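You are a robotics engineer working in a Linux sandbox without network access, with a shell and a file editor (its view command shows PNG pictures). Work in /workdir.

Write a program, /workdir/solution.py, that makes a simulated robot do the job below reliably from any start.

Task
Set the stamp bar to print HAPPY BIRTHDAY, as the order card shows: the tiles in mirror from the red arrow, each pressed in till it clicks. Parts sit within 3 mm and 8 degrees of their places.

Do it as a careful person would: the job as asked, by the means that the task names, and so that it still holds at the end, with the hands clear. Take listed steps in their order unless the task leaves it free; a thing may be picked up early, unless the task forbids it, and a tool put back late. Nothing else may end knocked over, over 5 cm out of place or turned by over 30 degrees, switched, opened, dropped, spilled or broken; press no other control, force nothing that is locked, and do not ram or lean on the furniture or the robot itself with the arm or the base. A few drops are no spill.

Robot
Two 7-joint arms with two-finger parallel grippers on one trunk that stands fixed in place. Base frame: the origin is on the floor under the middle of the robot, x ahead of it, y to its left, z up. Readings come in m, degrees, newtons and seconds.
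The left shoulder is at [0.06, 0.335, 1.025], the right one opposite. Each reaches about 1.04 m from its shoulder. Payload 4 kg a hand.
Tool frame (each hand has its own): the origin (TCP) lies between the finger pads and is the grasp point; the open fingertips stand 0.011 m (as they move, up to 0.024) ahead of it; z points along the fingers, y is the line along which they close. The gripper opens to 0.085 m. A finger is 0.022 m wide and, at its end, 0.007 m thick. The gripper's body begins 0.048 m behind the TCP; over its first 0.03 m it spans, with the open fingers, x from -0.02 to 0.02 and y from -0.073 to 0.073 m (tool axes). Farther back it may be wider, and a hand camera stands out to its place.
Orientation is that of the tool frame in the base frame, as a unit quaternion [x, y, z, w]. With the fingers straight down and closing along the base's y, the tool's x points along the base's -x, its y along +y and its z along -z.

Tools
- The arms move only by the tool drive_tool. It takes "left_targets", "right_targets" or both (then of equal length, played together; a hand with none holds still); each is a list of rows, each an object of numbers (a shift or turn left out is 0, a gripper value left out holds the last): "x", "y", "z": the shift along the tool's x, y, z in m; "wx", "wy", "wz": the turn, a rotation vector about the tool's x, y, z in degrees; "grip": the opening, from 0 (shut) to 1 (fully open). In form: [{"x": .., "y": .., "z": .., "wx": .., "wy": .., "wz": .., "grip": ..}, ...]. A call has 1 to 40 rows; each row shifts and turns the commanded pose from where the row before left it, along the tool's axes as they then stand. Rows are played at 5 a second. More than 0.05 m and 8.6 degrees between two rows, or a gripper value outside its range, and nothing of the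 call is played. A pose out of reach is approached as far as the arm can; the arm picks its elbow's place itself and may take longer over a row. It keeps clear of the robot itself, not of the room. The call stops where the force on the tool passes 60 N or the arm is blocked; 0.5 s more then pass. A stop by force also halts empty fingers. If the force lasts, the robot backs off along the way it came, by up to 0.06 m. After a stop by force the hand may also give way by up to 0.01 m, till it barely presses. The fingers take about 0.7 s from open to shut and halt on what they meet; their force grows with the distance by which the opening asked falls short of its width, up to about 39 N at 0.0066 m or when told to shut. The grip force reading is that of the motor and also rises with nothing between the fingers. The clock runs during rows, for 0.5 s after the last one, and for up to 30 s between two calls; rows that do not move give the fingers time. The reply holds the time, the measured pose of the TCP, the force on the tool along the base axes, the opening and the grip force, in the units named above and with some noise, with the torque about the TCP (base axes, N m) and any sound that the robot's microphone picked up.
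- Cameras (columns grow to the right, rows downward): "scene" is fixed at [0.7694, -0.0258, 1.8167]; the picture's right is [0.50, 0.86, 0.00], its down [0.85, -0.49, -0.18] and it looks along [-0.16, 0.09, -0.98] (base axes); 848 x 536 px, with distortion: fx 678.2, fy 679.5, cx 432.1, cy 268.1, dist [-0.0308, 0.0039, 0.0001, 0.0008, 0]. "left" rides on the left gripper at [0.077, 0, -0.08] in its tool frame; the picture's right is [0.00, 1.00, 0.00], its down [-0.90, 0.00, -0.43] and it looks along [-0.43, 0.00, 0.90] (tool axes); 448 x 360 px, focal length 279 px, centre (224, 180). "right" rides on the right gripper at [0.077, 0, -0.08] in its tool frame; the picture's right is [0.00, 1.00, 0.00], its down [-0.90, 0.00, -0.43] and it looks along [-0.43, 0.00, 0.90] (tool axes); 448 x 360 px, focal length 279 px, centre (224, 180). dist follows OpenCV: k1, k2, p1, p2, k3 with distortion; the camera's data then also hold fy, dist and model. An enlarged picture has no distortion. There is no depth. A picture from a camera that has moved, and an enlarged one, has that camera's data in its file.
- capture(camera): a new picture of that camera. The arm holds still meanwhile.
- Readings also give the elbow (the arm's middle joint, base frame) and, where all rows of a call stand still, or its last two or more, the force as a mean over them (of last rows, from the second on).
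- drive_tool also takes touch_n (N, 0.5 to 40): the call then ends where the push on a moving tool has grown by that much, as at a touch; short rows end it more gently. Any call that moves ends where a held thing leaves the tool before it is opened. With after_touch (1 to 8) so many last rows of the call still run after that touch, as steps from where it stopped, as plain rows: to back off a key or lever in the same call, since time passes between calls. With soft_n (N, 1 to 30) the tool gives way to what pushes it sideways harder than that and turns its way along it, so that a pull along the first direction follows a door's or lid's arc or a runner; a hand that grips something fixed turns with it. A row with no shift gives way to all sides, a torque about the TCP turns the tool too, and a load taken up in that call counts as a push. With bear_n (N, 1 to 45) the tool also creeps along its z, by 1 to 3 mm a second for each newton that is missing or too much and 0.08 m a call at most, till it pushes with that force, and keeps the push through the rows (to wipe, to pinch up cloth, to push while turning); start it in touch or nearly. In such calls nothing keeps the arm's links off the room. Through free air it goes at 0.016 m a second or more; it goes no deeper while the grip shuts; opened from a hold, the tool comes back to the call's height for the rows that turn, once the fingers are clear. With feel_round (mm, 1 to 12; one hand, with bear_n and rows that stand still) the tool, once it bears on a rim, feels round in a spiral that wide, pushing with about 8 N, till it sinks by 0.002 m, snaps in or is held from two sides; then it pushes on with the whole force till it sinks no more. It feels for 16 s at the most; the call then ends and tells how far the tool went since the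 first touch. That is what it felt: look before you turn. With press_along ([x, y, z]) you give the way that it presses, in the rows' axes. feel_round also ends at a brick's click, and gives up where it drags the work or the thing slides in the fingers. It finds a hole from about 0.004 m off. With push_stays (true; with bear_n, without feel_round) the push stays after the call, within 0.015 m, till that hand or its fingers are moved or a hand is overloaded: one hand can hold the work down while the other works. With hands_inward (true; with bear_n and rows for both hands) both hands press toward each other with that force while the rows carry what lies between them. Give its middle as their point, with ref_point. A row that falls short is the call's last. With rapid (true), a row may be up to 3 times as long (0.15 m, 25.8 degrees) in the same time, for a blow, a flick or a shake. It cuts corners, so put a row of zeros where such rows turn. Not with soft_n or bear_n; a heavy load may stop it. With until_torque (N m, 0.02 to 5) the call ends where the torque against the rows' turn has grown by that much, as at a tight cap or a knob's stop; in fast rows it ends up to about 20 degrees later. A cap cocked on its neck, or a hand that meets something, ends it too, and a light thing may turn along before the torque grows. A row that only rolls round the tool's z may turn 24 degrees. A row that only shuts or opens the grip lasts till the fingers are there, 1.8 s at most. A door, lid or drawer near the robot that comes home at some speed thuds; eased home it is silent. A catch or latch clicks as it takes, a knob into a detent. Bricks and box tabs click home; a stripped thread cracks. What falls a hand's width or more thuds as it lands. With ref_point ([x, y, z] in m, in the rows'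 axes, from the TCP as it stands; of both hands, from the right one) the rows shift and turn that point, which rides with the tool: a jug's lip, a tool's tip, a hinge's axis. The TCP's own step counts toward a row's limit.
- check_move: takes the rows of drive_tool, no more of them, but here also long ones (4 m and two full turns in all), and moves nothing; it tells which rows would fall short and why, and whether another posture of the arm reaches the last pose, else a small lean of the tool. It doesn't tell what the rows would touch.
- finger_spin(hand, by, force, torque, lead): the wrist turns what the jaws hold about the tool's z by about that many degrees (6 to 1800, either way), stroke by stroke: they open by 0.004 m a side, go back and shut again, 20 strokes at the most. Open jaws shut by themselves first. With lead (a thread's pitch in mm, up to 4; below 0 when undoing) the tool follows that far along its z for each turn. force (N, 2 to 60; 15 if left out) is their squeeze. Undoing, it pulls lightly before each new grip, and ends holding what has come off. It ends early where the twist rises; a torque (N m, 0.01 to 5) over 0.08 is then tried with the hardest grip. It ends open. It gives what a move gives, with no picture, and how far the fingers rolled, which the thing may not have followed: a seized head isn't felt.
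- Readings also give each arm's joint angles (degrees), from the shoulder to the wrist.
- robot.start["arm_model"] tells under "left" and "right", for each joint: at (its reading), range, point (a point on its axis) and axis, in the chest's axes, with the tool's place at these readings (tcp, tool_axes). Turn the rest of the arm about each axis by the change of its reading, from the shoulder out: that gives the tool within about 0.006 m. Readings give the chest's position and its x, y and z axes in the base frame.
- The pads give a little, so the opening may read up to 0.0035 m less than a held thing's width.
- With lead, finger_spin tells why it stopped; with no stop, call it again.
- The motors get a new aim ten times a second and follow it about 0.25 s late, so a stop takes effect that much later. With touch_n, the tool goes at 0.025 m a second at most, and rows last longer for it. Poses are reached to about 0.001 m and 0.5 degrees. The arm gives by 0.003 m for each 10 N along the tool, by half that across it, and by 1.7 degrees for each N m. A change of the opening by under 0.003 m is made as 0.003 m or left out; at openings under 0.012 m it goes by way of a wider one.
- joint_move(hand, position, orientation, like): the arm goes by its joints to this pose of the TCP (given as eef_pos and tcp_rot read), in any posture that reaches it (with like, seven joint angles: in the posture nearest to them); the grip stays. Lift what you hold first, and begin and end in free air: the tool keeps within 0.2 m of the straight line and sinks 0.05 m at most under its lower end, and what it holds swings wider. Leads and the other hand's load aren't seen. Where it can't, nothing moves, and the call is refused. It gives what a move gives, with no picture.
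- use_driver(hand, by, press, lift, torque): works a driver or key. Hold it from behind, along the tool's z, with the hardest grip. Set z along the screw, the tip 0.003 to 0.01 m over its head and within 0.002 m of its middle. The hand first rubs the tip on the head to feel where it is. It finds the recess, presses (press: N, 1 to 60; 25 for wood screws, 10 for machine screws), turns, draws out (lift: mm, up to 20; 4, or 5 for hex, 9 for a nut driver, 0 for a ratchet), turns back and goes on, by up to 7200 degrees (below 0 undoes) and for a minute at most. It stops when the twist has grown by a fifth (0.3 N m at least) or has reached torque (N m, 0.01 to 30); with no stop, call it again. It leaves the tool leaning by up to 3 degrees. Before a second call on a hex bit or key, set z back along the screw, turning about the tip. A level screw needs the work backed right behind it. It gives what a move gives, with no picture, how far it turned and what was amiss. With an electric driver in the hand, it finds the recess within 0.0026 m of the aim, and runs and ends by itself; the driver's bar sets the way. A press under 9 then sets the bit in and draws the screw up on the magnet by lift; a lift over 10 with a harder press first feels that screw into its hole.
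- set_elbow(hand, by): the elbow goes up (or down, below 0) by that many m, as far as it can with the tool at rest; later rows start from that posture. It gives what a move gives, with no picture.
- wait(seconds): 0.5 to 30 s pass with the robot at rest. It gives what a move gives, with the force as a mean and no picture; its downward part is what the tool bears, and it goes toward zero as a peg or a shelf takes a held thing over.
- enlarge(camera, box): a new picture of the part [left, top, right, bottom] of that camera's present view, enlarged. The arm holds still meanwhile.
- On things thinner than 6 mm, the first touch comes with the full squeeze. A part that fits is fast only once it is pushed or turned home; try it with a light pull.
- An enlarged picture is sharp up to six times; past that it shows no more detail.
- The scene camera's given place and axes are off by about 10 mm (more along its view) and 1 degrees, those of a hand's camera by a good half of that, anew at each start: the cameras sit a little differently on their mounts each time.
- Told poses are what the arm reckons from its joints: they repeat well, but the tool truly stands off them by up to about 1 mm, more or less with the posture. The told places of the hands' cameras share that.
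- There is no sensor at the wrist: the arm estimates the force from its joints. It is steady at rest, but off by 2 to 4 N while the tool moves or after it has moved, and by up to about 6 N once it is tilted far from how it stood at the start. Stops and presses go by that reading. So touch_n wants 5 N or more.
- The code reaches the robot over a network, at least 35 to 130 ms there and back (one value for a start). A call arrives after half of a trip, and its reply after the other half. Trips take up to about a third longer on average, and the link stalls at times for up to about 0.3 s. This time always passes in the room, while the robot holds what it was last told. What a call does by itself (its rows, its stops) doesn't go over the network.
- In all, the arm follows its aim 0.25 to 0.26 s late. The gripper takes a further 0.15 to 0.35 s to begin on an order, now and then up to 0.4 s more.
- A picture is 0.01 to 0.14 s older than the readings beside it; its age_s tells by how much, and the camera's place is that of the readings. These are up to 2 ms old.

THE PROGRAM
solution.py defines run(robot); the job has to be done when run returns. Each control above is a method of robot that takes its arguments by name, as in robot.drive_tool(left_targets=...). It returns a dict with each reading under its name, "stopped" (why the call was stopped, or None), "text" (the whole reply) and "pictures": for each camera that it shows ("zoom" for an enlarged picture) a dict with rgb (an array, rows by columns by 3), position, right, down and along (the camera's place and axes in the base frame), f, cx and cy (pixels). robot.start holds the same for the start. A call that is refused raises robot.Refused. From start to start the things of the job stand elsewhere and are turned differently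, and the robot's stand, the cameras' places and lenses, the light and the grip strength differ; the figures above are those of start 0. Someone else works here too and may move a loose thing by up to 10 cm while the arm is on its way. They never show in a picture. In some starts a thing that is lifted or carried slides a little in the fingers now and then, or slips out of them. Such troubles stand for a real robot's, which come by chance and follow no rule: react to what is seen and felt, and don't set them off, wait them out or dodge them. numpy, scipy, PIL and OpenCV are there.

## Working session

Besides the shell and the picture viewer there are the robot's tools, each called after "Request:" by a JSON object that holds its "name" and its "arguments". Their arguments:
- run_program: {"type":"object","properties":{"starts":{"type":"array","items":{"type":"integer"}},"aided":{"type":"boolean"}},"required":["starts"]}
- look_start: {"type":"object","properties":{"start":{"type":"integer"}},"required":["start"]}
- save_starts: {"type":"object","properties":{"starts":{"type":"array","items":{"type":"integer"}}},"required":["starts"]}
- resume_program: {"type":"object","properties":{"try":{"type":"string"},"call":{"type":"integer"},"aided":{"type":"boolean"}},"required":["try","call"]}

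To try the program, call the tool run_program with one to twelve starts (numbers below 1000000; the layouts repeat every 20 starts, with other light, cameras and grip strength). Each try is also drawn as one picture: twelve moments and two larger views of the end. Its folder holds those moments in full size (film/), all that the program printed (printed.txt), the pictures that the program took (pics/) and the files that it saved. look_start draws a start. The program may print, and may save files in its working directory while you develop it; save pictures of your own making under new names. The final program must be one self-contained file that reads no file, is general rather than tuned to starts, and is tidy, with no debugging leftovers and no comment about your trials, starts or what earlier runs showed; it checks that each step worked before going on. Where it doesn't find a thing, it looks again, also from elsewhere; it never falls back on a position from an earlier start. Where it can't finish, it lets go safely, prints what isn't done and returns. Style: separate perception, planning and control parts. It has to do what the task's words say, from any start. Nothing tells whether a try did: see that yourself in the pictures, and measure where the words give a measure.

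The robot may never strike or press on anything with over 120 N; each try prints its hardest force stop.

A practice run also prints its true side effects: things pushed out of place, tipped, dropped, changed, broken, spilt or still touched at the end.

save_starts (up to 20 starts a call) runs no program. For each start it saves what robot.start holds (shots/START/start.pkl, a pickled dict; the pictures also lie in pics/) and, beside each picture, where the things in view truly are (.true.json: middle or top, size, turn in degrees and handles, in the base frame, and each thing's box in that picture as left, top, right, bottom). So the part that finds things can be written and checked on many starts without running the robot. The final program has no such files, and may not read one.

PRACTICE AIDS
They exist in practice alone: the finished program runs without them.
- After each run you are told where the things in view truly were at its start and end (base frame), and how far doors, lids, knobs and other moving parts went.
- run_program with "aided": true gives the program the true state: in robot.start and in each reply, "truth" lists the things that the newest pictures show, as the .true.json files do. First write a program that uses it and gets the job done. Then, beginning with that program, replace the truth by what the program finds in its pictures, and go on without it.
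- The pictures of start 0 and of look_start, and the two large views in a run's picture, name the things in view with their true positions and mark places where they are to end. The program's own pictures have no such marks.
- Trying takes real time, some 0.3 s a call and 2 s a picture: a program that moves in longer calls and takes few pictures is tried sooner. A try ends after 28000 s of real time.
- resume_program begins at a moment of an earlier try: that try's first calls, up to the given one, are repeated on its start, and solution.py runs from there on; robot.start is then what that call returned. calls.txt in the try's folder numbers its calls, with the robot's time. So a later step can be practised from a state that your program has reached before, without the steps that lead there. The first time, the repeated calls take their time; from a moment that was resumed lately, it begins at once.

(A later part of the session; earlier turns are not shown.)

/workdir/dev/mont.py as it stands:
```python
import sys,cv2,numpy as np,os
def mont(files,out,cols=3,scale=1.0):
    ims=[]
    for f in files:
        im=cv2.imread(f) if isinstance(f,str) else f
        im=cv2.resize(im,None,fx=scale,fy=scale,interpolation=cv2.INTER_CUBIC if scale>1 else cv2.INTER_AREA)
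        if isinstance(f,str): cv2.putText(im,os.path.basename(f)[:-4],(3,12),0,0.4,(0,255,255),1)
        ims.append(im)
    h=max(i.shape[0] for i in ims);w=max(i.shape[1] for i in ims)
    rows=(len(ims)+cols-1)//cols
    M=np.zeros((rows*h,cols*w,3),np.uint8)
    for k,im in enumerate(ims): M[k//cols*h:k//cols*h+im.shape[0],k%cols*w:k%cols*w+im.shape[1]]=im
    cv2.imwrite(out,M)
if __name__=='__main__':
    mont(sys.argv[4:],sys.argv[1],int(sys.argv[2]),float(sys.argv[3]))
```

```bash
cd /workdir; cat src/12_tiles.py; cat dev/lib.py
```

```text
# =============================================================================
# Perception: tiles
# =============================================================================

GLYPH_STEP, GLYPH_HALF = 0.1 * MM, 16.0 * MM
RESTING_SLACK = (0.03, 0.03, 0.3 * MM, 0.01, 0.01, 0.5)            # along and about the base's axes
GLARE = 0.08 * MM                              # a tile looks this much larger all round


@functools.cache
def glyph_field(letter):
    """Distance from the letter's strokes (below 0 within them) on a grid over the tile's face."""
    ticks = np.arange(-GLYPH_HALF, GLYPH_HALF + GLYPH_STEP / 2, GLYPH_STEP)
    grid = np.stack(np.meshgrid(ticks, ticks), axis=-1)
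    distance = np.full(grid.shape[:2], np.inf)
    for line in GLYPHS[letter]:
        nodes = np.reshape(line, (-1, 2)) * MM
        for a, b in zip(nodes, nodes[1:]):
            share = np.clip((grid - a) @ (b - a) / ((b - a) @ (b - a)), 0.0, 1.0)
            distance = np.minimum(distance, np.linalg.norm(grid - a - share[..., None] * (b - a), axis=-1))
    return (distance - STROKE_RADIUS).astype(np.float32)


def glyph_distance(letter, points):
    field_ = glyph_field(letter)
    index = np.clip(np.round((points[..., :2] + GLYPH_HALF) / GLYPH_STEP).astype(int), 0, len(field_) - 1)
    return field_[index[..., 1], index[..., 0]]


def relief_clearance(letter, points, eye):
    """How far the rays from the eye through the points pass from the raised letter."""
    ray = eye - points
    ray = ray / np.where(np.abs(ray[:, 2:]) < 1e-4, 1e-4, ray[:, 2:])
    heights = np.linspace(0.0, TILE_RELIEF[1, 2], 4)
    return glyph_distance(letter, points[:, None] + ray[:, None] * (heights - points[:, 2:])[..., None]).min(axis=1)


@functools.cache
def glyph_outline(letter):
    """Points on the sides of the letter's strokes, with the ways along and out of them."""
    points, along = [], []
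    for line in GLYPHS[letter]:
        nodes = np.reshape(line, (-1, 2)) * MM
        for a, b in zip(nodes, nodes[1:]):
            way = np.append(unit(b - a), 0.0)
            count = max(2, round(np.linalg.norm(b - a) / MM))
            for share, side in itertools.product((np.arange(count) + 0.5) / count, (-1, 1)):
                points.append(np.append(a + share * (b - a), 0.0))
                along.append(side * way)
            points += [np.append(a, 0.0), np.append(b, 0.0)]
            along += [np.cross(way, Z), np.cross(Z, way)]
    outward = np.cross(along, Z)
    points = np.array(points) + STROKE_RADIUS * outward
    keep = glyph_distance(letter, points + 0.8 * MM * outward) > 0.68 * MM
    return points[keep], np.array(along)[keep], outward[keep]


def glyph_edges(letter, eye):
    """Where the raised letter stands out against the tile's face."""
    points, along, outward = glyph_outline(letter)
    wall_seen = np.sum((eye - points) * outward, axis=1) > 0
    points = points + np.where(wall_seen, 0.0, TILE_RELIEF[1, 2])[:, None] * Z
    beside = points + 0.7 * MM * outward
    behind = beside - (eye - beside) * (beside[:, 2:] / max(eye[2], 1e-4))
    keep = (relief_clearance(letter, beside, eye) > 0.3 * MM) & (unit(eye)[2] > 0.3)
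    keep &= (np.abs(behind[:, :2]) < TILE_BODY[1, :2]).all(axis=1)
    return Edges.seen_from(eye, points, along, outward, DARK_INSIDE).only(keep)


def box_edge_samples(box, spacing):
    """Points on the axes of a box's rounded edges, with the way along and the two faces that meet there."""
    core, axes, rows = grown(box, -EDGE_RADIUS), np.eye(3), []
    for i, a, b in itertools.product(range(3), (0, 1), (0, 1)):
        j, k = (i + 1) % 3, (i + 2) % 3
        count = max(3, round((core[1, i] - core[0, i]) / spacing))
        for s in np.linspace(core[0, i] + 0.8 * MM, core[1, i] - 0.8 * MM, count):
            point = s * axes[i] + core[a, j] * axes[j] + core[b, k] * axes[k]
            rows.append([point, axes[i], (2 * a - 1) * axes[j], (2 * b - 1) * axes[k]])
    return np.array(rows)


@functools.cache
def block_samples(spacing):
    foot = box_edge_samples(TILE_FOOT, spacing)
    foot = foot[np.maximum(foot[:, 2, 2], foot[:, 3, 2]) < 0.5]
    return box_edge_samples(TILE_BODY, spacing), foot


def block_edges(eye, spacing=1.2 * MM):
    """The visible edges of a tile's body and foot."""
    parts = []
    for samples, other in zip(block_samples(spacing), (TILE_FOOT, TILE_BODY)):
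        points, along, first, second = samples.transpose(1, 0, 2)
        sight = unit(eye - points)
        facing = np.stack([np.sum(sight * first, axis=1), np.sum(sight * second, axis=1)])
        kind = np.where(facing.min(axis=0) > 0, CREASE, OUTLINE)
        edges = Edges.seen_from(eye, points, along, first + second, kind)
        way_out = np.where(kind[:, None] == CREASE, unit(first + second), edges.across)
        edges.points = points + (EDGE_RADIUS + GLARE) * way_out
        keep = (facing.max(axis=0) > 0) & ((kind == OUTLINE) | (facing.min(axis=0) > 0.12))
        keep &= ~hidden_by(other, edges.points, eye)
        parts.append(edges.only(keep))
    return Edges.joined(parts)


def tile_model(letter):
    """Edge model of a tile; with no letter, of its body and foot alone."""
    def model(eye):
        block = block_edges(eye)
        if letter is None or unit(eye)[2] < 0.3:
            return block.only(~hidden_by(TILE_RELIEF, block.points, eye))
        block = block.only((relief_clearance(letter, block.points, eye) > 0.5 * MM) | (block.points[:, 2] < -2 * MM))
        return Edges.joined([block, glyph_edges(letter, eye)])
    return model


@functools.cache
def face_samples():
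    """Points on the tile's faces, away from their edges, with the faces' normals."""
    points, normals = [], []
    for box, i, side in itertools.product((TILE_BODY, TILE_FOOT), range(3), (0, 1)):
        ticks = [np.linspace(lo + 1.5 * MM, hi - 1.5 * MM, round((hi - lo) / (2.5 * MM))) for lo, hi in box.T]
        ticks[i] = [box[side, i]]
        face = list(itertools.product(*ticks))
        points += face
        normals += [(2 * side - 1) * np.eye(3)[i]] * len(face)
    points, normals = np.array(points), np.array(normals)
    outside = np.minimum(*(box_distance(b, points + 0.5 * MM * normals) for b in (TILE_BODY, TILE_FOOT))) > 0
    return points[outside], normals[outside]


def colours_at(view, pose, points):
    """The colours at those of a thing's points that the view shows, and which they are."""
    world = carry(pose, points)
    pixels = view.project(world)
    shown = view.shows(pixels) & view.unblocked(world)
    return (view.sample(pixels[shown]) if shown.any() else np.zeros((0, 3))), shown


def bare_faces(eye, facing):
    """The points, with their normals, on the faces that face the eye so well and that nothing of the tile hides."""
    points, normals = face_samples()
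    seen = np.sum(unit(eye - points) * normals, axis=1) > facing
    for box in (TILE_BODY, TILE_FOOT, grown(TILE_RELIEF, 0.5 * MM)):
        seen &= ~hidden_by(box, points + 0.1 * MM * normals, eye)
    return points[seen], normals[seen]


def pink_share(views, pose):
    """Share of the tile's bare faces that look an even pale pink (or are burnt out white)."""
    votes = []
    for view in views:
        points, normals = bare_faces(carry(inverse(pose), view.eye), 0.2)
        colour, shown = colours_at(view, pose, points)
        for face in (colour[normals[shown, axis] != 0] for axis in range(3)):
            if len(face):
                red, _ = view.tints(face)
                votes += list(view.pale_pink(face) & (red < np.median(red) + 0.17))
    return np.mean(votes) if votes else 0.0


def relief_redness(views, pose):
    """How much redder than the body the raised letter is; None if no view shows it."""
    grid = np.array(list(itertools.product(np.linspace(-6.5, 6.5, 9), np.linspace(-9.5, 9.5, 11), [1.2]))) * MM
    values = []
    for view in views:
        seen = ~hidden_by(grown(TILE_BODY, 0.5 * MM), grid, carry(inverse(pose), view.eye))
        colour, _ = colours_at(view, pose, grid[seen])
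        if len(colour) > 40:
            values.append(np.percentile(view.pinkness(colour), 85))
    return max(values) if values else None


def read_letter(views, pose):
    """The letter on a tile at this pose: (letter, pose turned to suit it, likeness, lead over the next)."""
    grid = np.array(list(itertools.product(np.linspace(-8.8, 8.8, 30), np.linspace(-12, 12, 40), [0.0]))) * MM
    half_turn = np.array([-1.0, -1.0, 1.0])
    likeness, weight = {}, 0.0
    for view in views:
        eye = carry(inverse(pose), view.eye)
        colour, shown = colours_at(view, pose, grid)
        if unit(eye)[2] < 0.4 or shown.mean() < 0.8:
            continue
        redness = view.tints(colour)[0]
        redness = np.minimum(redness, np.percentile(redness, 85))
        weight += unit(eye)[2] ** 2
        for letter, turned in itertools.product(GLYPHS, (False, True)):
            if not (turned and letter in HALF_TURN_ALIKE):
                flip = half_turn if turned else 1.0
                ink = np.clip(0.5 - relief_clearance(letter, grid[shown] * flip, eye * flip) / MM, 0.0, 1.0)
                score = unit(ink - ink.mean()) @ unit(redness - redness.mean())
                likeness[letter, turned] = likeness.get((letter, turned), 0.0) + score * unit(eye)[2] ** 2
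    if not likeness:
        return None, pose, 0.0, 0.0
    first, second = sorted(likeness, key=likeness.get, reverse=True)[:2]
    pose = pose @ pose_of(axes=about(Z, 180.0 * first[1]))
    return first[0], pose, likeness[first] / weight, (likeness[first] - likeness[second]) / weight


@dataclass(eq=False)
class Tile:
    pose: np.ndarray
    letter: str = None          # None while its face has not been read
    quality: float = 0.0
    checked: bool = False       # seen from two places, close up

    @property
    def middle(self):
        return carry(self.pose, TILE_MIDDLE)

    @property
    def tilt(self):
        return angle_between(self.pose[:3, 2], Z)

    @property
    def lowest(self):
        return lowest_point(self.pose)

    @property
    def sure(self):
        return self.checked or self.quality > 0.9

    def touches(self, points):
        """Which of the points may lie on this tile."""
        local = carry(inverse(self.pose), points)
        return np.minimum(box_distance(TILE_BODY, local), box_distance(TILE_FOOT, local)) < 14 * MM


TILE_CORNERS = np.vstack([corners(box) for box in (TILE_BODY, TILE_FOOT, TILE_RELIEF)])


def lowest_point(pose):
    return carry(pose, TILE_CORNERS)[:, 2].min()


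def jogs(view, pose):
    """The pose and some near it, in case a fit has caught on a wrong edge."""
    ray, pivot = pose[:3, 3] - view.eye, pose_of(TILE_MIDDLE)
    turns = [pose_of(axes=about(axis, turn)) for axis in (X, Y) for turn in (-12.0, 12.0)]
    return [shifted(pose, share * ray) for share in (0.0, 0.05, -0.05)] + [pose @ pivot @ t @ inverse(pivot) for t in turns]


def lettered_tile(views, pose, letter, **limits):
    """The tile near a pose that shows this letter, or None."""
    best = None
    for start in jogs(views[-1], pose):
        pose, found = fit_pose(views, tile_model(letter), start, (2.0, 1.4, 1.0, 0.7), **limits)
        read, turned, likeness, lead = read_letter(views, pose)
        outline, strokes = (support(found, pose, [kind])[0] for kind in (OUTLINE, DARK_INSIDE))
        quality = 0.2 + (likeness + strokes + outline + 0.3 * support(found, pose, [CREASE], 0.6 * MM)[0]) / 3.3
        if (read == letter and gap_between(turned, pose)[1] < 90 and likeness > 0.8 and lead > 0.02 and strokes > 0.55
                and outline > 0.25 and pink_share(views, pose) > 0.75 and not (best and best.quality > quality)):
            best = Tile(pose, letter, quality)
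            if outline > 0.55:
                break
    return best


def settle_tile(views, pose, letter, reaches=(2.5, 1.6, 1.0, 0.7), **limits):
    """Fits a tile from a rough pose, reads it and rates the fit; None if it is no tile.

    Where the views do not show its face, it keeps the letter given.
    """
    pose, found = fit_pose(views, tile_model(letter), pose, reaches, **limits)
    if (pink := pink_share(views, pose)) < 0.6:
        return None
    read, turned, likeness, _ = read_letter(views, pose)
    if read is not None:
        if likeness < 0.55:
            return None
        if tile := lettered_tile(views, turned, read, **limits):
            return tile
        letter = None
    outline, count = support(found, pose, [OUTLINE])
    redness = relief_redness(views, pose)
    quality = (2.0 * outline + 0.5 * support(found, pose, [CREASE], 0.6 * MM)[0] + pink) / 3.5
    good = count > 45 and quality > 0.72 and pink > 0.9 and (redness is None or redness > 0.25)
    return Tile(pose, letter, quality) if good else None


def spread_of(points):
    """Middle of a plane point set, and the matrix that stretches a round set to its shape."""
    values, vectors = np.linalg.eigh(np.cov(points.T))
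    return points.mean(axis=0), vectors @ np.diag(np.sqrt(np.maximum(values, 1e-12))) @ vectors.T


def signature(points):
    """Rings-by-sectors histogram of a point set that has been made round."""
    radius, angle = np.linalg.norm(points, axis=1), np.arctan2(points[:, 1], points[:, 0])
    counts = np.histogram2d(radius, angle, (10, 72), ((0.0, 3.0), (-np.pi, np.pi)))[0]
    counts = ndimage.gaussian_filter(counts, (0.6, 1.8), mode=("constant", "wrap"))
    counts = counts / np.sqrt(np.arange(10) + 1.0)[:, None]
    counts -= 0.7 * counts.mean(axis=1, keepdims=True)
    return counts / np.linalg.norm(counts)


@functools.cache
def glyph_signature(letter):
    rows, columns = np.nonzero(glyph_field(letter)[::2, ::2] < 0.3 * MM)
    points = np.column_stack([columns, rows]) * 2 * GLYPH_STEP - GLYPH_HALF
    middle, shape = spread_of(points)
    return middle, shape, np.fft.rfft(signature((points - middle) @ np.linalg.inv(shape)))


def letter_guesses(view, pixels, z):
    """Rough (letter, pose) pairs for a red blob that may be a letter at about height z."""
    spot = view.at_height(pixels.mean(axis=0), z)
    sight = unit(view.eye - spot)
    facing = rotation(unit(np.cross(Z, sight)) * np.radians(angle_between(Z, sight)))
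    rays = view.at_height(pixels, z) - view.eye
    points = ((rays * ((spot - view.eye) @ sight / (rays @ sight))[:, None] + view.eye - spot) @ facing)[:, :2]
    middle, shape = spread_of(points)
    seen = np.fft.rfft(signature((points - middle) @ np.linalg.inv(shape)))
    ranked = []
    for letter in GLYPHS:
        _, own_shape, own = glyph_signature(letter)
        likeness = np.fft.irfft(seen * np.conj(own)).sum(axis=0)
        for sector in np.nonzero((likeness >= np.roll(likeness, 1)) & (likeness > np.roll(likeness, -1)))[0]:
            warp = shape @ about(Z, 5.0 * sector)[:2, :2] @ np.linalg.inv(own_shape)
            large, small = np.linalg.svd(warp)[1]
            if likeness[sector] > 0.6 and 0.85 < large < 1.25 and small > 0.4:
                ranked.append((likeness[sector], letter, warp))
< truncated lines 323-375 >
...table_z = view, table_z
        self.shrink = min(1.0, np.linalg.norm(view.at_height(view.size / 2.0, table_z) - view.eye) / (view.f * MM))
        small = cv2.resize(view.colour, None, fx=self.shrink, fy=self.shrink, interpolation=cv2.INTER_AREA)
        pink = view.pinkness(small)
        pale = view.pale_pink(small).astype(np.float32)
        tinted = ((pink > 0.04) & (small[..., 1] > 25)).astype(np.float32)
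        for tile in known:
            hull = cv2.convexHull(np.round(view.project(carry(tile.pose, TILE_CORNERS)) * self.shrink).astype(np.int32))
            for mask in (pale, tinted):
                cv2.fillConvexPoly(mask, hull, 0.0)
        self.room = (cv2.blur(pale, (13, 13)) > 0.5) & (cv2.blur(tinted, (31, 31)) > 0.02)
        channels = np.dstack([np.log(small[..., 1] + 25.0), 2.0 * np.clip(pink, 0.0, 0.15)]).astype(np.float32)
        dx, dy = cv2.Sobel(channels, -1, 1, 0) / 8.0, cv2.Sobel(channels, -1, 0, 1) / 8.0
        strongest = (dx ** 2 + dy ** 2).argmax(axis=2)[..., None]
        dx, dy = np.take_along_axis(dx, strongest, 2)[..., 0], np.take_along_axis(dy, strongest, 2)[..., 0]
        size, way = np.hypot(dx, dy), np.arctan2(dy, dx)
        edged = size / (size + 0.03)
        layers = [(edged * np.cos(way - np.pi * k / self.WAYS) ** 12).astype(np.float32) for k in range(self.WAYS)]
        self.layers = [np.pad(0.5 * (layer + cv2.dilate(layer, np.ones((3, 3)))), self.PAD) for layer in layers]
        self.bare = np.pad(pale * (1.0 - edged), self.PAD)

    def resting_at(self, pixel, axes):
        """The pose with these axes in which a tile rests on the table with its middle at that pixel."""
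        pose = pose_of(self.view.at_height(pixel, self.table_z + 0.011) - axes @ TILE_MIDDLE, axes)
        return grounded(self.view, pose, self.table_z)

    def scores(self, pixel, axes):
        """How well a tile with these axes fits at each cell, if it looks as it would at that pixel."""
        view, pose, (height, width) = self.view, self.resting_at(pixel, axes), self.room.shape

        def total(layers, points):
            shifts = np.clip(np.round((view.project(points) - pixel) * self.shrink).astype(int), -self.PAD, self.PAD)
            return sum(layer[v:v + height, u:u + width] for layer, (u, v) in zip(layers, shifts + self.PAD))

        eye = carry(inverse(pose), view.eye)
        edges, faces = block_edges(eye, 3.5 * MM).moved(pose), carry(pose, bare_faces(eye, 0.4)[0][::5])
        normals = view.project(edges.points + MM * edges.across) - view.project(edges.points)
        ways = np.round(np.arctan2(normals[:, 1], normals[:, 0]) * self.WAYS / np.pi).astype(int) % self.WAYS
        outline = edges.kind == OUTLINE
        fit = total([self.layers[k] for k in ways[outline]], edges.points[outline]) / (outline.sum() + 4.0)
        return fit * np.sqrt((total(itertools.repeat(self.bare), faces) + 1.0) / (len(faces) + 2.0)) * self.room

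    def best_of(self, scores):
        _, score, _, cell = cv2.minMaxLoc(scores)
        return score, (np.array(cell) + 0.5) / self.shrink - 0.5

    def around(self, pixel, radius):
        rows, columns = np.indices(self.room.shape)
        return np.hypot(columns - pixel[0] * self.shrink, rows - pixel[1] * self.shrink) < radius

    def places(self):
        """The few pixels at which a tile is likeliest to lie."""
        scores = np.max([self.scores(self.view.size / 2.0, axes) for ways in resting_axes()[1:5] for axes in ways], axis=0)
        least = max(0.2, 0.75 * scores.max())
        for _ in range(3):
            score, pixel = self.best_of(scores)
            if score > least:
                yield pixel
            scores *= ~self.around(pixel, 20.0)

    def guesses(self, pixel):
        """The likeliest poses of a tile near that pixel."""
        near, ranked = self.around(pixel, 9.0), []
        for ways in resting_axes():
            fits = [(*self.best_of(self.scores(pixel, axes) * near), axes) for axes in ways]
            ranked += [fit for k, fit in enumerate(fits) if fit[0] >= max(fits[k - 1][0], fits[(k + 1) % len(fits)][0])]
        return [self.resting_at(place, axes) for _, place, axes in sorted(ranked, key=lambda fit: -fit[0])[:10]]


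def grounded(view, pose, z):
    """The tile's pose, moved along the line of sight until it rests at that height."""
    ray = pose[:3, 3] - view.eye
    return shifted(pose, ray * (z - lowest_point(pose)) / ray[2])


def tiles_by_shape(view, table_z, known):
    """Tiles whose letter does not show well, found by their body and foot."""
    def rested(pose, reaches):
        pose, found = fit_pose([view], tile_model(None), pose, reaches, RESTING_SLACK, pose[:3, :3].T)
        return support(found, pose, [OUTLINE], 0.6 * MM)[0] * pink_share([view], pose), pose

    finder, tiles = ShapeFinder(view, table_z, known), []
    for pixel in finder.places() if finder.room.any() else ():
        fits = sorted((rested(pose, (3.0, 2.2, 1.5)) for pose in finder.guesses(pixel)), key=lambda fit: -fit[0])
        fits += [rested(grounded(view, pose @ pose_of(2.0 * MM * way), table_z), (1.5, 1.2))
                 for _, pose in fits[:2] for way in (Y, -Y, Z, -Z)]
        for _, pose in sorted(fits, key=lambda fit: -fit[0])[:5]:
            if tile := settle_tile([view], pose, None, (1.5, 1.0, 0.7)):
                if not tile.letter and -0.015 < tile.lowest - table_z < 0.0:
                    tile.pose = grounded(view, tile.pose, table_z)
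                tiles.append(tile)
                if tile.quality > 0.95:
                    break
    return tiles


def distinct(tiles):
    """The best of each group of sightings that are of one tile."""
    kept = []
    for tile in sorted(tiles, key=lambda t: -t.quality):
        if all(np.linalg.norm(tile.middle - other.middle) > 0.015 for other in kept):
            kept.append(tile)
    return kept


def tiles_in(view, table_z):
    """The tiles in an enlarged view. The card's printed letters are left out: they lie too low."""
    def standing(tiles):
        return [t for t in tiles if -0.006 < t.lowest - table_z < 0.045]

    tiles = standing(tiles_by_letter(view, table_z + 0.021))
    return distinct(tiles + standing(tiles_by_shape(view, table_z, tiles)))


def triangulated(views, guesses, table_z):
    """The tiles that two views agree on, from guesses at them. The first view's place may be slightly off."""
    tiles = []
    for guess in guesses:
        model = tile_model(guess.letter)
        pose, _ = fit_pose(views, model, guess.pose, (4.0, 2.5, 1.6))
        first, last = (fit_pose([v], model, pose, (1.6, 1.0), slack=(0.2 * MM,) * 3 + (0.003,) * 3)[0] for v in views)
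        disagreement = np.clip(last[:3, 3] - first[:3, 3], -1.5 * MM, 1.5 * MM)
        tile = settle_tile([views[0].moved(disagreement), views[1]], last, guess.letter, (1.6, 1.0, 0.7))
        if tile and tile.lowest > table_z - 0.005:
            tile.checked = True
            tiles.append(tile)
    return distinct(tiles)


def height_in_slot(view, seat, letter):
    """How far a tile stands over its seat; None if the view does not show that letter there."""
    pose, found = fit_pose([view], tile_model(letter), seat, (2.5, 1.6, 1.0, 0.7),
                           slack=(0.03 * MM, 0.03 * MM, 0.01, 0.003, 0.003, 0.02))
    share, count = support(found, pose, [DARK_INSIDE], 0.6 * MM)
    return carry(inverse(seat), pose[:3, 3])[2] if share > 0.6 and count > 20 else None


def centred(tool):
    """A tool's pose in a tile's frame, once the shut pads have squared the tile and drawn it to their middle."""
    closing = np.round(tool[:3, 1])
    return pose_of(tool[:3, 3] * (1.0 - np.abs(closing)), rotation(np.cross(tool[:3, 1], closing)) @ tool[:3, :3])


def grasp_seen(view, tool, expected, letter):
    """The tool's pose in the frame of the tile that it holds, or None if the view shows no such tile.

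    One view tells little of distance, so the tile is taken to sit as expected unless it has clearly slid.
    """
    def fitted(shift_x, shift_z, turn, play, twist):
        pivot = pose_of(0.8 * FINGERTIP * Z)
        slide = pivot @ pose_of([shift_x * MM, 0.0, shift_z * MM], about(Y, turn)) @ inverse(pivot)
        slack = np.abs(expected[:3, :3]) @ [[play, 0.002], [0.2 * MM, twist], [play, 0.002]]
        pose, found = fit_pose([view], tile_model(letter), tool @ slide @ inverse(expected), (3.0, 2.0, 1.2, 0.8, 0.8),
                               slack=slack.T.ravel())
        share, count = support(found, pose, [OUTLINE, CREASE, DARK_INSIDE])
        return inverse(pose) @ tool, share * (count > 40 and pink_share([view], pose) > 0.7)

    view.blockers = []
    seen, share = fitted(0, 0, 0, 0.25 * MM, 0.008)
    if share < 0.68 or gap_between(inverse(seen), inverse(expected))[0] > 1.2 * MM:
        slides = [(0, 0, 0), (0, 4, 0), (0, -4, 0), (3, 2, 0), (-3, -2, 0), (0, 8, 0),
                  *itertools.product((0,), (0, 4), (12, -12, 25, -25, 40, -40))]
        other, rival = max((fitted(*slide, 1.5 * MM, 0.1) for slide in slides), key=lambda entry: entry[1])
        seen, share = (other, rival) if rival > share + 0.06 else (seen, share)
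    return seen if share > 0.5 else None


def pink_spots(view, table_z):
    """Places on the table that look pink in a wide view and are worth a closer look."""
    colour = cv2.GaussianBlur(view.colour, (0, 0), 1.0)
    pink = view.pinkness(colour)
    red, blue = view.tints(colour)
    cloth = cv2.morphologyEx(((pink > 0.2) & (blue > 0.2)).astype(np.uint8), cv2.MORPH_OPEN, np.ones((9, 9)))
    wood = ((blue < -0.12) & (red > 0.05) & (pink < 0.0) & (colour[..., 1] > 50)).astype(np.uint8)
    other = cv2.dilate(cloth | cv2.morphologyEx(wood, cv2.MORPH_OPEN, np.ones((2, 2))), np.ones((9, 9)))
    grey = np.log(colour[..., 1] + 20.0)
    edged = cv2.morphologyEx(grey, cv2.MORPH_GRADIENT, np.ones((15, 15))) > 0.35
    strength = (pink * (colour[..., 1] + 8.0) * (1 - other) * edged * clear_of_fingers()).astype(np.float32)
    pixels = np.argwhere((strength >= cv2.dilate(strength, np.ones((9, 9)))) & (strength > 6.5))[:, ::-1]
    spots = view.at_height(pixels[view.shows(pixels, 12.0)], table_z + 0.018)
    within = ((spots[:, :2] > WORK_AREA[0]) & (spots[:, :2] < WORK_AREA[1])).all(axis=1)
    return spots[within & (np.linalg.norm(spots - view.eye, axis=1) < 0.62)]


import glob,sys,pickle,time,os
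sys.path.insert(0,'/workdir/dev')
from mont import mont
for f in sorted(glob.glob('/workdir/src/*.py')): exec(compile(open(f).read(),f,'exec'))
np.set_printoptions(precision=4,suppress=True,linewidth=170)
def load_survey(path):
    d=pickle.load(open(path,'rb')); cams={h:Camera() for h in HANDS}; V=[]
    for w in d['views']:
        w['rgb']=cv2.imdecode(w['png'],1); v=View(w,cams[w['hand']]); v.tag=w['tag']; v.hand=w['hand']; v.truth=w.get('truth'); V.append(v)
    for h in HANDS: cams[h].learn_cast([v for v in V if v.hand==h and v.tag=='ref'])
    return d,cams,V
def draw(view,items,scale=1):
    im=cv2.resize(np.ascontiguousarray(view.rgb[...,::-1]),None,fx=scale,fy=scale)
    for model,pose,txt in items:
        e=model(carry(inverse(pose),view.eye)).moved(pose)
        for p,k in zip((view.project(e.points)+.5)*scale-.5,e.kind):
            if abs(p).max()<5000: cv2.circle(im,tuple(np.round(p*16).astype(int)),10,[(0,255,0),(0,255,255),(255,100,0)][k],-1,cv2.LINE_AA,4)
        if txt: cv2.putText(im,txt,tuple(int(x) for x in np.clip(view.project(pose[:3,3])*scale+[-50,-60],14,[300*scale,350*scale])),0,.6,(255,255,0),2)
    return im
def yaw_of(p): return np.degrees(np.arctan2(p[1,0],p[0,0]))
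def load_rec(run):
    out=[]
    for f in sorted(glob.glob(run+'/rec*.pkl'),key=lambda f:int(f.split('rec')[-1][:-4])):
        with open(f,'rb') as fh:
            while True:
                try: out.append(pickle.load(fh))
                except EOFError: break
    return out
def decoded(r):
    r=dict(r); r['pictures']={k:{**v,'rgb':cv2.imdecode(v['rgb'],1)} for k,v in r['pictures'].items()}; return r
class Done(BaseException): pass
class Replay:
    class Refused(Exception): pass
    def __init__(s,run,stop=10**9): s.rec=load_rec(run); s.start=decoded(s.rec[0][2]); s.n=0; s.stop=stop
    def __getattr__(s,name):
        def call(**kw):
            if s.n+1>=min(len(s.rec),s.stop+1): raise Done('end')
            if s.rec[s.n+1][0]!=name: raise Done(f'diverged at {s.n+1}: {name} vs {s.rec[s.n+1][0]}')
            s.n+=1; return decoded(s.rec[s.n][2])
        return call
def views_of(run,cams=None):
    """{call number: View}; fresh cameras unless given"""
    cams=cams or {h:Camera() for h in HANDS}; V={}
    for n,(name,kw,r) in enumerate(load_rec(run)):
        if name=='enlarge':
            v=View(decoded(r)['pictures']['zoom'],cams[kw['camera']]); v.hand=kw['camera']; v.n=n; v.truth=r.get('truth'); v.wide=v.f<300; V[n]=v
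    return cams,V
def map_of(T,lo=(.44,-.42),hi=(.88,.58),px=1700,zmax=.03,marks=()):
    im=np.zeros((int((hi[0]-lo[0])*px),int((hi[1]-lo[1])*px),3),np.uint8)
    uv=lambda p:(int((hi[1]-p[1])*px),int((hi[0]-p[0])*px))
    P=T.cloud[T.cloud[:,2]>T.z+.004]; P=P[np.argsort(P[:,2])]
    col=cv2.applyColorMap(np.clip((P[:,2]-T.z)/zmax*255,0,255).astype(np.uint8)[:,None],cv2.COLORMAP_JET)[:,0]
    for p,c in zip(P,col): cv2.circle(im,uv(p),1,tuple(int(x) for x in c),-1)
    for t in T.tiles+T.set_tiles():
        cv2.polylines(im,[cv2.convexHull(np.array([uv(p) for p in carry(t.pose,TILE_CORNERS)]))],True,(255,255,255),1); cv2.putText(im,t.letter or '?',tuple(np.array(uv(t.middle))+[-5,5]),0,.5,(255,255,255),1)
    cv2.polylines(im,[cv2.convexHull(np.array([uv(p) for p in carry(T.bar,corners(BAR_BOX))]))],True,(255,255,255),1)
    for m in marks: cv2.circle(im,uv(m),6,(255,0,255),1)
    return im
def inhand_cases():
    for f in sorted(glob.glob('/workdir/dev/inhand_*.pkl')):
        for d in pickle.load(open(f,'rb')):
            d['view']=View({**d['pic'],'rgb':cv2.imdecode(d['pic']['rgb'],1)},Camera(d['mount'],d['cast'])); d['view'].blockers=d['blockers']; d['tag']=d['run'][-6:]+f":{d['n']}"; yield d
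def gtxt(tool):
    p=inverse(tool); return f'{(p[:3,3]*1000).round(1)} p{np.degrees(np.arctan2(p[0,2],-p[2,2])):.1f}'
def table_of(path):
    d=pickle.load(open(path,'rb')); T=Table(); T.bar,T.z,T.cloud,T.filled=d['bar'],d['z'],d['cloud'],set(d['filled'])
    s=pickle.load(open(os.path.dirname(path)+'/state.pkl','rb')); T.ground=[Tile(p,l,q).middle[:2] for p,l,q in s['tiles'] if Tile(p,l,q).sure]
    for p,l,q in d['tiles']: T.note_tile(Tile(p,l,q))
    return T
def lying(T,xy,axes):
    pose=pose_of([0,0,0],axes); pose=shifted(pose,np.append(xy-carry(pose,TILE_MIDDLE)[:2],T.z-lowest_point(pose))); return pose
def ptxt(p,t,T): return p and f'side {p.side:.0f} cost {p.cost:.1f} {"slot" if p.goal.slot is not None else p.goal.pose[:2,3].round(2)} {gtxt(p.grasp.tool) if p.grasp.square else "ROUGH"} tilt {tilt_of(t.pose@p.grasp.tool):.0f}/{tilt_of(p.goal.place(T)@p.grasp.tool):.0f} goalcost {p.goal.cost:.1f}'
```

```bash
cd /workdir; sed -n 320,380p src/12_tiles.py; cat src/40_scout.py
```

```text
            large, small = np.linalg.svd(warp)[1]
            if likeness[sector] > 0.6 and 0.85 < large < 1.25 and small > 0.4:
                ranked.append((likeness[sector], letter, warp))
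    for _, letter, warp in sorted(ranked, key=lambda entry: -entry[0])[:2]:
        u, (large, small), vt = np.linalg.svd(warp)
        lean = np.sqrt(1.0 - (small / large) ** 2) * vt[1]
        columns = [np.vstack([warp / large, sign * lean]) for sign in (1.0, -1.0)]
        options = [facing @ np.column_stack([c[:, 0], c[:, 1], np.cross(c[:, 0], c[:, 1])]) for c in columns]
        options.sort(key=lambda axes: -axes[2, 2])
        level = about(Z, np.degrees(np.arctan2(*(options[0][1::-1, 0] + options[0][:2, 1] * [-1, 1]))))
        for axes in [level] * bool(options[0][2, 2] > 0.8) + options:
            yield letter, pose_of(spot - axes @ np.append(glyph_signature(letter)[0], MM), axes)


def tiles_by_letter(view, z):
    """Tiles whose letter shows in the view; z is roughly the height of the letters."""
    pink = view.pinkness(view.colour).astype(np.float32)
    tiles, tried = [], []
    for level in (0.3, 0.2, 0.45):
        count, labels, stats, middles = cv2.connectedComponentsWithStats((pink > level).astype(np.uint8))
        for k in range(1, count):
            spot = view.at_height(middles[k], z)
            per_mm = view.f * MM / np.linalg.norm(spot - view.eye)
            area = stats[k, cv2.CC_STAT_AREA] / per_mm ** 2
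            whole = view.shows(np.array([stats[k, :2], stats[k, :2] + stats[k, 2:4] - 1])).all()
            known = any(np.linalg.norm(view.project(t.pose[:3, 3]) - middles[k]) < 10 * per_mm for t in tiles)
            again = any(np.linalg.norm(spot - s) < 0.6 * MM and 0.7 < area / a < 1.4 for s, a in tried)
            if known or again or not whole or not 30 < area < 300 or stats[k, 2:4].max() > 32 * per_mm:
                continue
            tried.append((spot, area))
            pixels = np.argwhere(labels == k)[:, ::-1]
            best = None
            for letter, pose in letter_guesses(view, pixels, z):
                tile = settle_tile([view], pose, letter)
                if tile and tile.letter and read_letter([view], tile.pose)[0] and not (best and best.quality > tile.quality):
                    best = tile
                if best and best.quality > 1.08:
                    break
            tiles += [best] if best else []
    return tiles


@functools.cache
def resting_axes():
    """For each way that a tile can lean, its axes all round; a half turn of the letter makes no difference."""
    level = [[about(Z, yaw) @ about(X, flip) for yaw in range(0, 180, 12)] for flip in (0, 180)]
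    leans = [about(Y, 90), about(X, 90), about(X, 52), about(Y, 62), about(X, 25), about(Y, 28)]
    return level + [[about(Z, yaw) @ lean for yaw in range(0, 360, 12)] for lean in leans]


class ShapeFinder:
    """Rates the places in a view by how well a tile's outline and bare faces fit there."""
    PAD, WAYS = 48, 12

    def __init__(self, view, table_z, known):
        self.view, self.table_z = view, table_z
        self.shrink = min(1.0, np.linalg.norm(view.at_height(view.size / 2.0, table_z) - view.eye) / (view.f * MM))
        small = cv2.resize(view.colour, None, fx=self.shrink, fy=self.shrink, interpolation=cv2.INTER_AREA)
        pink = view.pinkness(small)
        pale = view.pale_pink(small).astype(np.float32)
        tinted = ((pink > 0.04) & (small[..., 1] > 25)).astype(np.float32)
# =============================================================================
# The job: finding things
# =============================================================================

STATIONS = [(0.34, 0.40, 10), (0.34, 0.16, 10), (0.52, 0.16, 30),       # x, y and pitch of the left hand
            (0.70, 0.16, 25), (0.70, 0.40, 25), (0.52, 0.40, 30)]
CALIBRATION_LOOKS = [(180, 0.25), (100, 0.23), (270, 0.25), (330, 0.3), (30, 0.3),      # yaw and distance
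                     (225, 0.3), (135, 0.3), (80, 0.3), (290, 0.32)]
AGREEING_LOOKS = 4
SECOND_LOOKS = [([-0.06, 0.0, -0.035], 0.0), ([-0.035, 0.055, -0.035], 1.0),    # shift of the tool, and its cost
                ([-0.035, -0.055, -0.035], 1.0), ([-0.06, 0.0, -0.09], 1.5),
                ([0.0, 0.0, -0.1], 4.0), ([0.03, 0.0, -0.02], 6.0)]


def overviews(scans):
    return [view for view, _ in scans if abs(view.eye[1]) < 0.3]


class Scout:
    """Takes the cameras round, and keeps what is known of the table up to date."""

    def __init__(self, arms, table):
        self.arms, self.table = arms, table
        self.outlooks = self.all_outlooks()

    # ---- the first survey

    def survey(self):
        arms, table = self.arms, self.table
        arms.move_both([pose_of([*hand.pose[:2, 3], SURVEY_Z], hand.pose[:3, :3]) for hand in arms.hands])
        arms.rest_both(unwind=True)
        for hand in arms.hands:
            hand.place_lens()
        scans = []
        for shift in (0.0, 0.04, -0.02):
            latest = self.scan(shift)
            scans += latest
            table.cloud = with_tall_things_filled_in(merge_scans(scans, 0.012), table.z)
            table.bar = find_bar(overviews(latest), table.z - BAR_BOX[0, 2])
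            if table.bar is not None and self.calibrate_both():
                break
        else:
            raise Trouble("the stamp bar is nowhere to be seen well enough")
        table.z = table.bar[2, 3] + BAR_BOX[0, 2] - 0.5 * MM
        table.cloud = with_tall_things_filled_in(merge_scans(scans, 0.005), table.z)
        for bar in [table.bar, *(find_bar([view], table.bar[2, 3]) for view in overviews(scans))]:
            if bar is not None:
                table.cloud = table.cloud[box_distance(BAR_BOX, carry(inverse(bar), table.cloud)) > 14 * MM]
        self.find_tiles(scans)

    def scan(self, shift):
        """Both hands pass over the table; returns their stereo scans, the left hand's and the right's in turn."""
        hands, scans = self.arms.hands, []
        for x, y, pitch in STATIONS:
            triplets = [[] for _ in hands]
            for ahead, aside in ((0.0, 0.05), (0.045 if x < 0.6 else -0.045, 0.0), (0.0, 0.0)):
                self.arms.move_both([pose_of([x + ahead + shift, side * (y + aside + shift), SURVEY_Z],
                                             fingers_down(180.0, pitch)) for side in SIDES])
                for hand, views in zip(hands, triplets):
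                    views.append(hand.view())
            scans += [(view, stereo_points(view, partners)) for *partners, view in triplets]
        for k, hand in enumerate(hands):
            hand.camera.learn_cast([view for view, _ in scans[k::2]])
        self.arms.rest_both()
        return scans

    def calibrate_both(self):
        """Calibrates the cameras, a second time if the hands disagree on the bar; tells whether it could."""
        try:
            for _ in range(2):
                left, right = (self.calibrate(self.arms.use(side)) for side in SIDES)
                if np.linalg.norm(left[:2, 3] - right[:2, 3]) < 3 * MM:
                    break
            return True
        except Trouble as trouble:
            print(f"calibrating: {trouble}")
            return False
        finally:
            self.arms.rest()

    def calibrate(self, hand):
        """Finds how the hand's camera really sits, from looks at the bar and a touch on its top; returns the bar.

        If these do not agree, the bar may have been moved meanwhile: it is found anew, and all is done again.
        """
        for last_try in (False, False, True):
            sightings = self.look_round_bar(hand)
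            enough = len(sightings) >= (2 if last_try else AGREEING_LOOKS)
            top = self.touch_bar(hand, sightings) if enough else None
            if top is not None or (enough and last_try):
                self.table.bar = fit_mount(hand.camera, sightings, self.table.bar, top)
                return self.table.bar
            hand.camera.mount = np.eye(4)
            self.find_bar_again(hand)
        raise Trouble(f"the {hand.name} camera does not see the bar well enough")

    def look_round_bar(self, hand):
        """Sightings of the bar from several sides that agree, once the camera's mount and the bar are fitted to them."""
        bar, sightings = self.table.bar, []
        for yaw, distance in CALIBRATION_LOOKS:
            with contextlib.suppress(Trouble):
                self.arms.look_at(hand, carry(bar, SLOT_X[3:11, None] * X), [hand.side * yaw], distance)
                if sighting := sight_bar(hand.view(), bar):
                    sightings = agreeing(hand.camera, sightings + [sighting], bar)
                    bar = fit_mount(hand.camera, sightings, bar)
            if len(sightings) == AGREEING_LOOKS:
                break
        self.table.bar = bar
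        return sightings

    def touch_bar(self, hand, sightings):
        """A point of the bar's top, felt with the fingertips on its two rails. Adds a close sighting."""
        bar, width, obstacles = self.table.bar, 2.0 * TILE_BODY[1, 1], Obstacles(self.table)
        tools = [bar @ pose_of([x, 0.0, FINGERTIP], fingers_down(yaw)) for x in SLOT_X[2:-2] for yaw in (0.0, 180.0)]
        tool = min(tools, key=lambda tool: effort(hand.side, tool) + np.linalg.norm(tool[:3, 3] - bar[:3, 3])
                   + abs(posture(hand.side, tool)[3] - hand.roll) / 300.0
                   + crowding(hand.side, [backed(tool, 0.025)], width, obstacles))
        self.arms.travel(hand, backed(tool, 0.025), opening=width, then=[tool])
        pose, found, share = fit_bar([hand.view()], bar)
        if share < 0.72 or gap_between(pose, bar)[0] > 6 * MM:
            return None
        sightings += found
        touched = hand.feel_toward(backed(tool, -0.02), 6.0)
        top = carry(hand.pose, FINGERTIP * Z)
        hand.move(backed(tool, READY))
        return top if touched else None

    def find_tiles(self, scans):
        """Goes back to where the scans were taken, for a closer look at each raised pink spot."""
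        hands, table, looked = self.arms.hands, self.table, np.zeros((0, 3))
        for pair in reversed(list(zip(scans[::2], scans[1::2]))):
            spots = [table.unexplained(pink_spots(view, table.z)) for view, _ in pair]
            spots = [np.reshape([spot for spot in own if not table.shows_flat(spot)], (-1, 3)) for own in spots]
            spots = [own[(np.linalg.norm(own[:, None] - looked, axis=2) < 0.03).sum(axis=1) < 2] for own in spots]
            if any(map(len, spots)):
                self.arms.move_both([view.told @ inverse(hand.lens) for hand, (view, _) in zip(hands, pair)])
                for hand, own in zip(hands, spots):
                    for place, _, tiles in self.read_spots(hand, own):
                        looked = np.vstack([looked, place])
                        for tile in tiles:
                            if table.tile_at(tile.middle) or not table.shows_flat(tile.middle):
                                table.note_tile(tile)
        self.arms.rest_both()

    # ---- looking again

    def read_spots(self, hand, spots):
        """Enlarges the spots one by one: (place, view, the tiles in it that are news)."""
        table, left = self.table, self.table.unexplained(spots)
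        while len(left):
            place = left[np.linalg.norm(left - left[0], axis=1) < 0.03].mean(axis=0)
            view = hand.zoom_on(place, 0.10)
            yield place, view, [tile for tile in tiles_in(view, table.z) if table.is_news(tile)]
            left = table.unexplained(left[1:][np.linalg.norm(left[1:] - place, axis=1) > 0.025])

    def look_over(self, place, yaws, distance=0.27):
        """Notes the tiles round a place, as seen at one of the yaws (of the left hand; the right's in mirror).

        The card's print can pass for tiles in one view, so what is new has to show in a second view too.
        """
        table, busy = self.table, self.arms.busy
        place = np.append(place[:2], table.z + 0.015)
        hand = self.arms.use(busy.side if busy and busy.side * place[1] > -0.1 else np.copysign(1.0, place[1]))
        self.arms.look_at(hand, [place], [hand.side * yaw for yaw in yaws], distance)
        spots = np.vstack([place, pink_spots(hand.view(), table.z)])
        news = [entry for entry in self.read_spots(hand, spots[np.linalg.norm(spots - place, axis=1) < 0.17]) if entry[2]]
        if news:
            self.arms.step_aside(hand, np.mean([spot for spot, _, _ in news], axis=0))
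        for _, view, guesses in news:
            if guesses := [tile for tile in guesses if table.is_news(tile)]:
                second = hand.zoom_on(np.mean([tile.middle for tile in guesses], axis=0), 0.10)
                for tile in triangulated([view, second], guesses, table.z):
                    table.note_tile(tile)

    def all_outlooks(self):
        """Places all over the table with the yaws to look at them from, round after round."""
        for yaws in itertools.cycle([(0, 20, 340), (100, 80), (270, 250), (180, 200)]):
            for k, y in enumerate((0.48, 0.28, 0.09, -0.09, -0.28, -0.48)):
                for x in (0.38, 0.58, 0.78)[::(-1) ** k]:
                    yield np.array([x, y]), yaws

    def search(self, found, places, looks):
        """Looks round the places from all sides, then further afield, until found() or for so many looks."""
        nearby = [(place, yaws) for place in places for yaws in ((180, 160, 200), (0, 30, 330), (90, 110), (270, 250))]
        for place, yaws in itertools.islice(itertools.chain(nearby, self.outlooks), looks):
            try:
                self.look_over(place, yaws)
            except Trouble:
                continue
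            if found():
                return True
        return False

    def examine(self, hand, tile, grasp):
        """Looks at the tile from two sides, ending ready to take it; returns it as it is now known."""
        table, obstacles = self.table, Obstacles(self.table)
        ready = backed(tile.pose @ grasp.tool, READY)
        asides = [(ready @ pose_of(shift), cost) for shift, cost in SECOND_LOOKS]
        aside, _ = min(asides, key=lambda entry: entry[1] + strain(hand.side, entry[0])
                       + crowding(hand.side, [entry[0]], grasp.opening, obstacles)
                       + blindness(entry[0], tile.middle, obstacles))
        self.arms.travel(hand, aside, grasp.opening, obstacles=obstacles)
        first = hand.zoom_on(tile.middle, 0.095)
        guesses = tiles_in(first, table.z)
        self.arms.travel(hand, ready, then=[tile.pose @ grasp.tool], obstacles=obstacles)
        second = hand.zoom_on(tile.middle, 0.085)
        found = triangulated([first, second], guesses, table.z)
        if not any(np.linalg.norm(t.middle - tile.middle) < 0.016 for t in found):
            found = triangulated([first, second], found + [tile] + tiles_in(second, table.z), table.z)
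        table.forget(tile)
        for other in found:
            table.note_tile(other)
        seen = table.tile_at(tile.middle)
        if seen is None:
            table.phantoms.append(tile)
            raise Trouble("the tile is not where it was", tile.middle)
        return seen

    def follow_bar(self, view, confirm=False):
        """Corrects the bar's pose by a close view; tells whether the bar is about where it was."""
        table = self.table
        for along in (0.0, -5 * MM, 5 * MM):
            pose, found, share = fit_bar([view], table.bar @ pose_of(along * X), table.filled, slack=LEVEL_SLACK)
            if share > 0.72 and (not confirm or bar_confirmed(view, pose, table.filled, found)):
                table.bar = pose
                return True
        return False

    def find_bar_again(self, hand, held=None):
        """Finds the bar after it has been moved."""
        table = self.table
        for yaw in (180, 100, 270, 20):
            try:
                self.arms.look_at(hand, carry(table.bar, SLOT_X[3:8, None] * X), [hand.side * yaw], 0.33, held)
            except Trouble:
                continue
            wide = hand.view()
            if held:
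                wide.hide_tile(hand.pose @ inverse(held.tool))
            bar = self.bar_by_letters(hand, wide) if table.filled else find_bar([wide], table.bar[2, 3])
            if bar is not None:
                table.bar = bar
                table.tiles = [t for t in table.tiles if not any(table.sits_in(t, slot) for slot in table.filled)]
                return
        raise Trouble("the stamp bar is not where it was")

    def bar_by_letters(self, hand, wide):
        table = self.table
        spots, first = pink_spots(wide, table.z + 0.014), table.seat(min(table.filled))[:3, 3]
        spots = spots[np.argsort(np.linalg.norm(spots - first, axis=1))]
        for _ in range(8):
            if not len(spots):
                break
            close = hand.zoom_on(spots[0], 0.11)
            bar = bar_from_tiles(wide, close, tiles_in(close, table.z + 0.012), table.filled, table.bar[2, 3])
            if bar is not None:
                return bar
            spots = spots[np.linalg.norm(spots - spots[0], axis=1) > 0.035]
        return None

    def proofread(self):
        """For each filled slot, how far its tile stands over its seat; None where the right letter is not seen."""
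        table, heights = self.table, dict.fromkeys(self.table.filled)
        for yaws in ((180, 160, 200), (90, 270), (0, 30, 330)):
            for group in np.array_split(np.arange(len(TEXT)), 2):
                slots = [slot for slot in group if slot in heights and heights[slot] is None]
                if slots:
                    heights.update(self.read_slots(slots, yaws))
        return heights

    def read_slots(self, slots, yaws):
        table, heights = self.table, {}
        middle = np.mean([table.seat(slot)[:3, 3] for slot in slots], axis=0)
        hand = self.arms.busy or self.arms.use(np.copysign(1.0, middle[1]))
        try:
            self.arms.look_at(hand, [middle], [hand.side * yaw for yaw in yaws], 0.2, slant=50.0)
            if not self.follow_bar(hand.view(), confirm=True):
                self.find_bar_again(hand)
                return heights
        except Trouble:
            return heights
        for some in np.array_split(slots, -(-len(slots) // 4)):
            view = hand.zoom_on(np.mean([table.seat(slot)[:3, 3] for slot in some], axis=0), 0.11)
            self.follow_bar(view)
            heights.update({int(slot): height_in_slot(view, table.seat(slot), TEXT[slot]) for slot in some})
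        return heights
```

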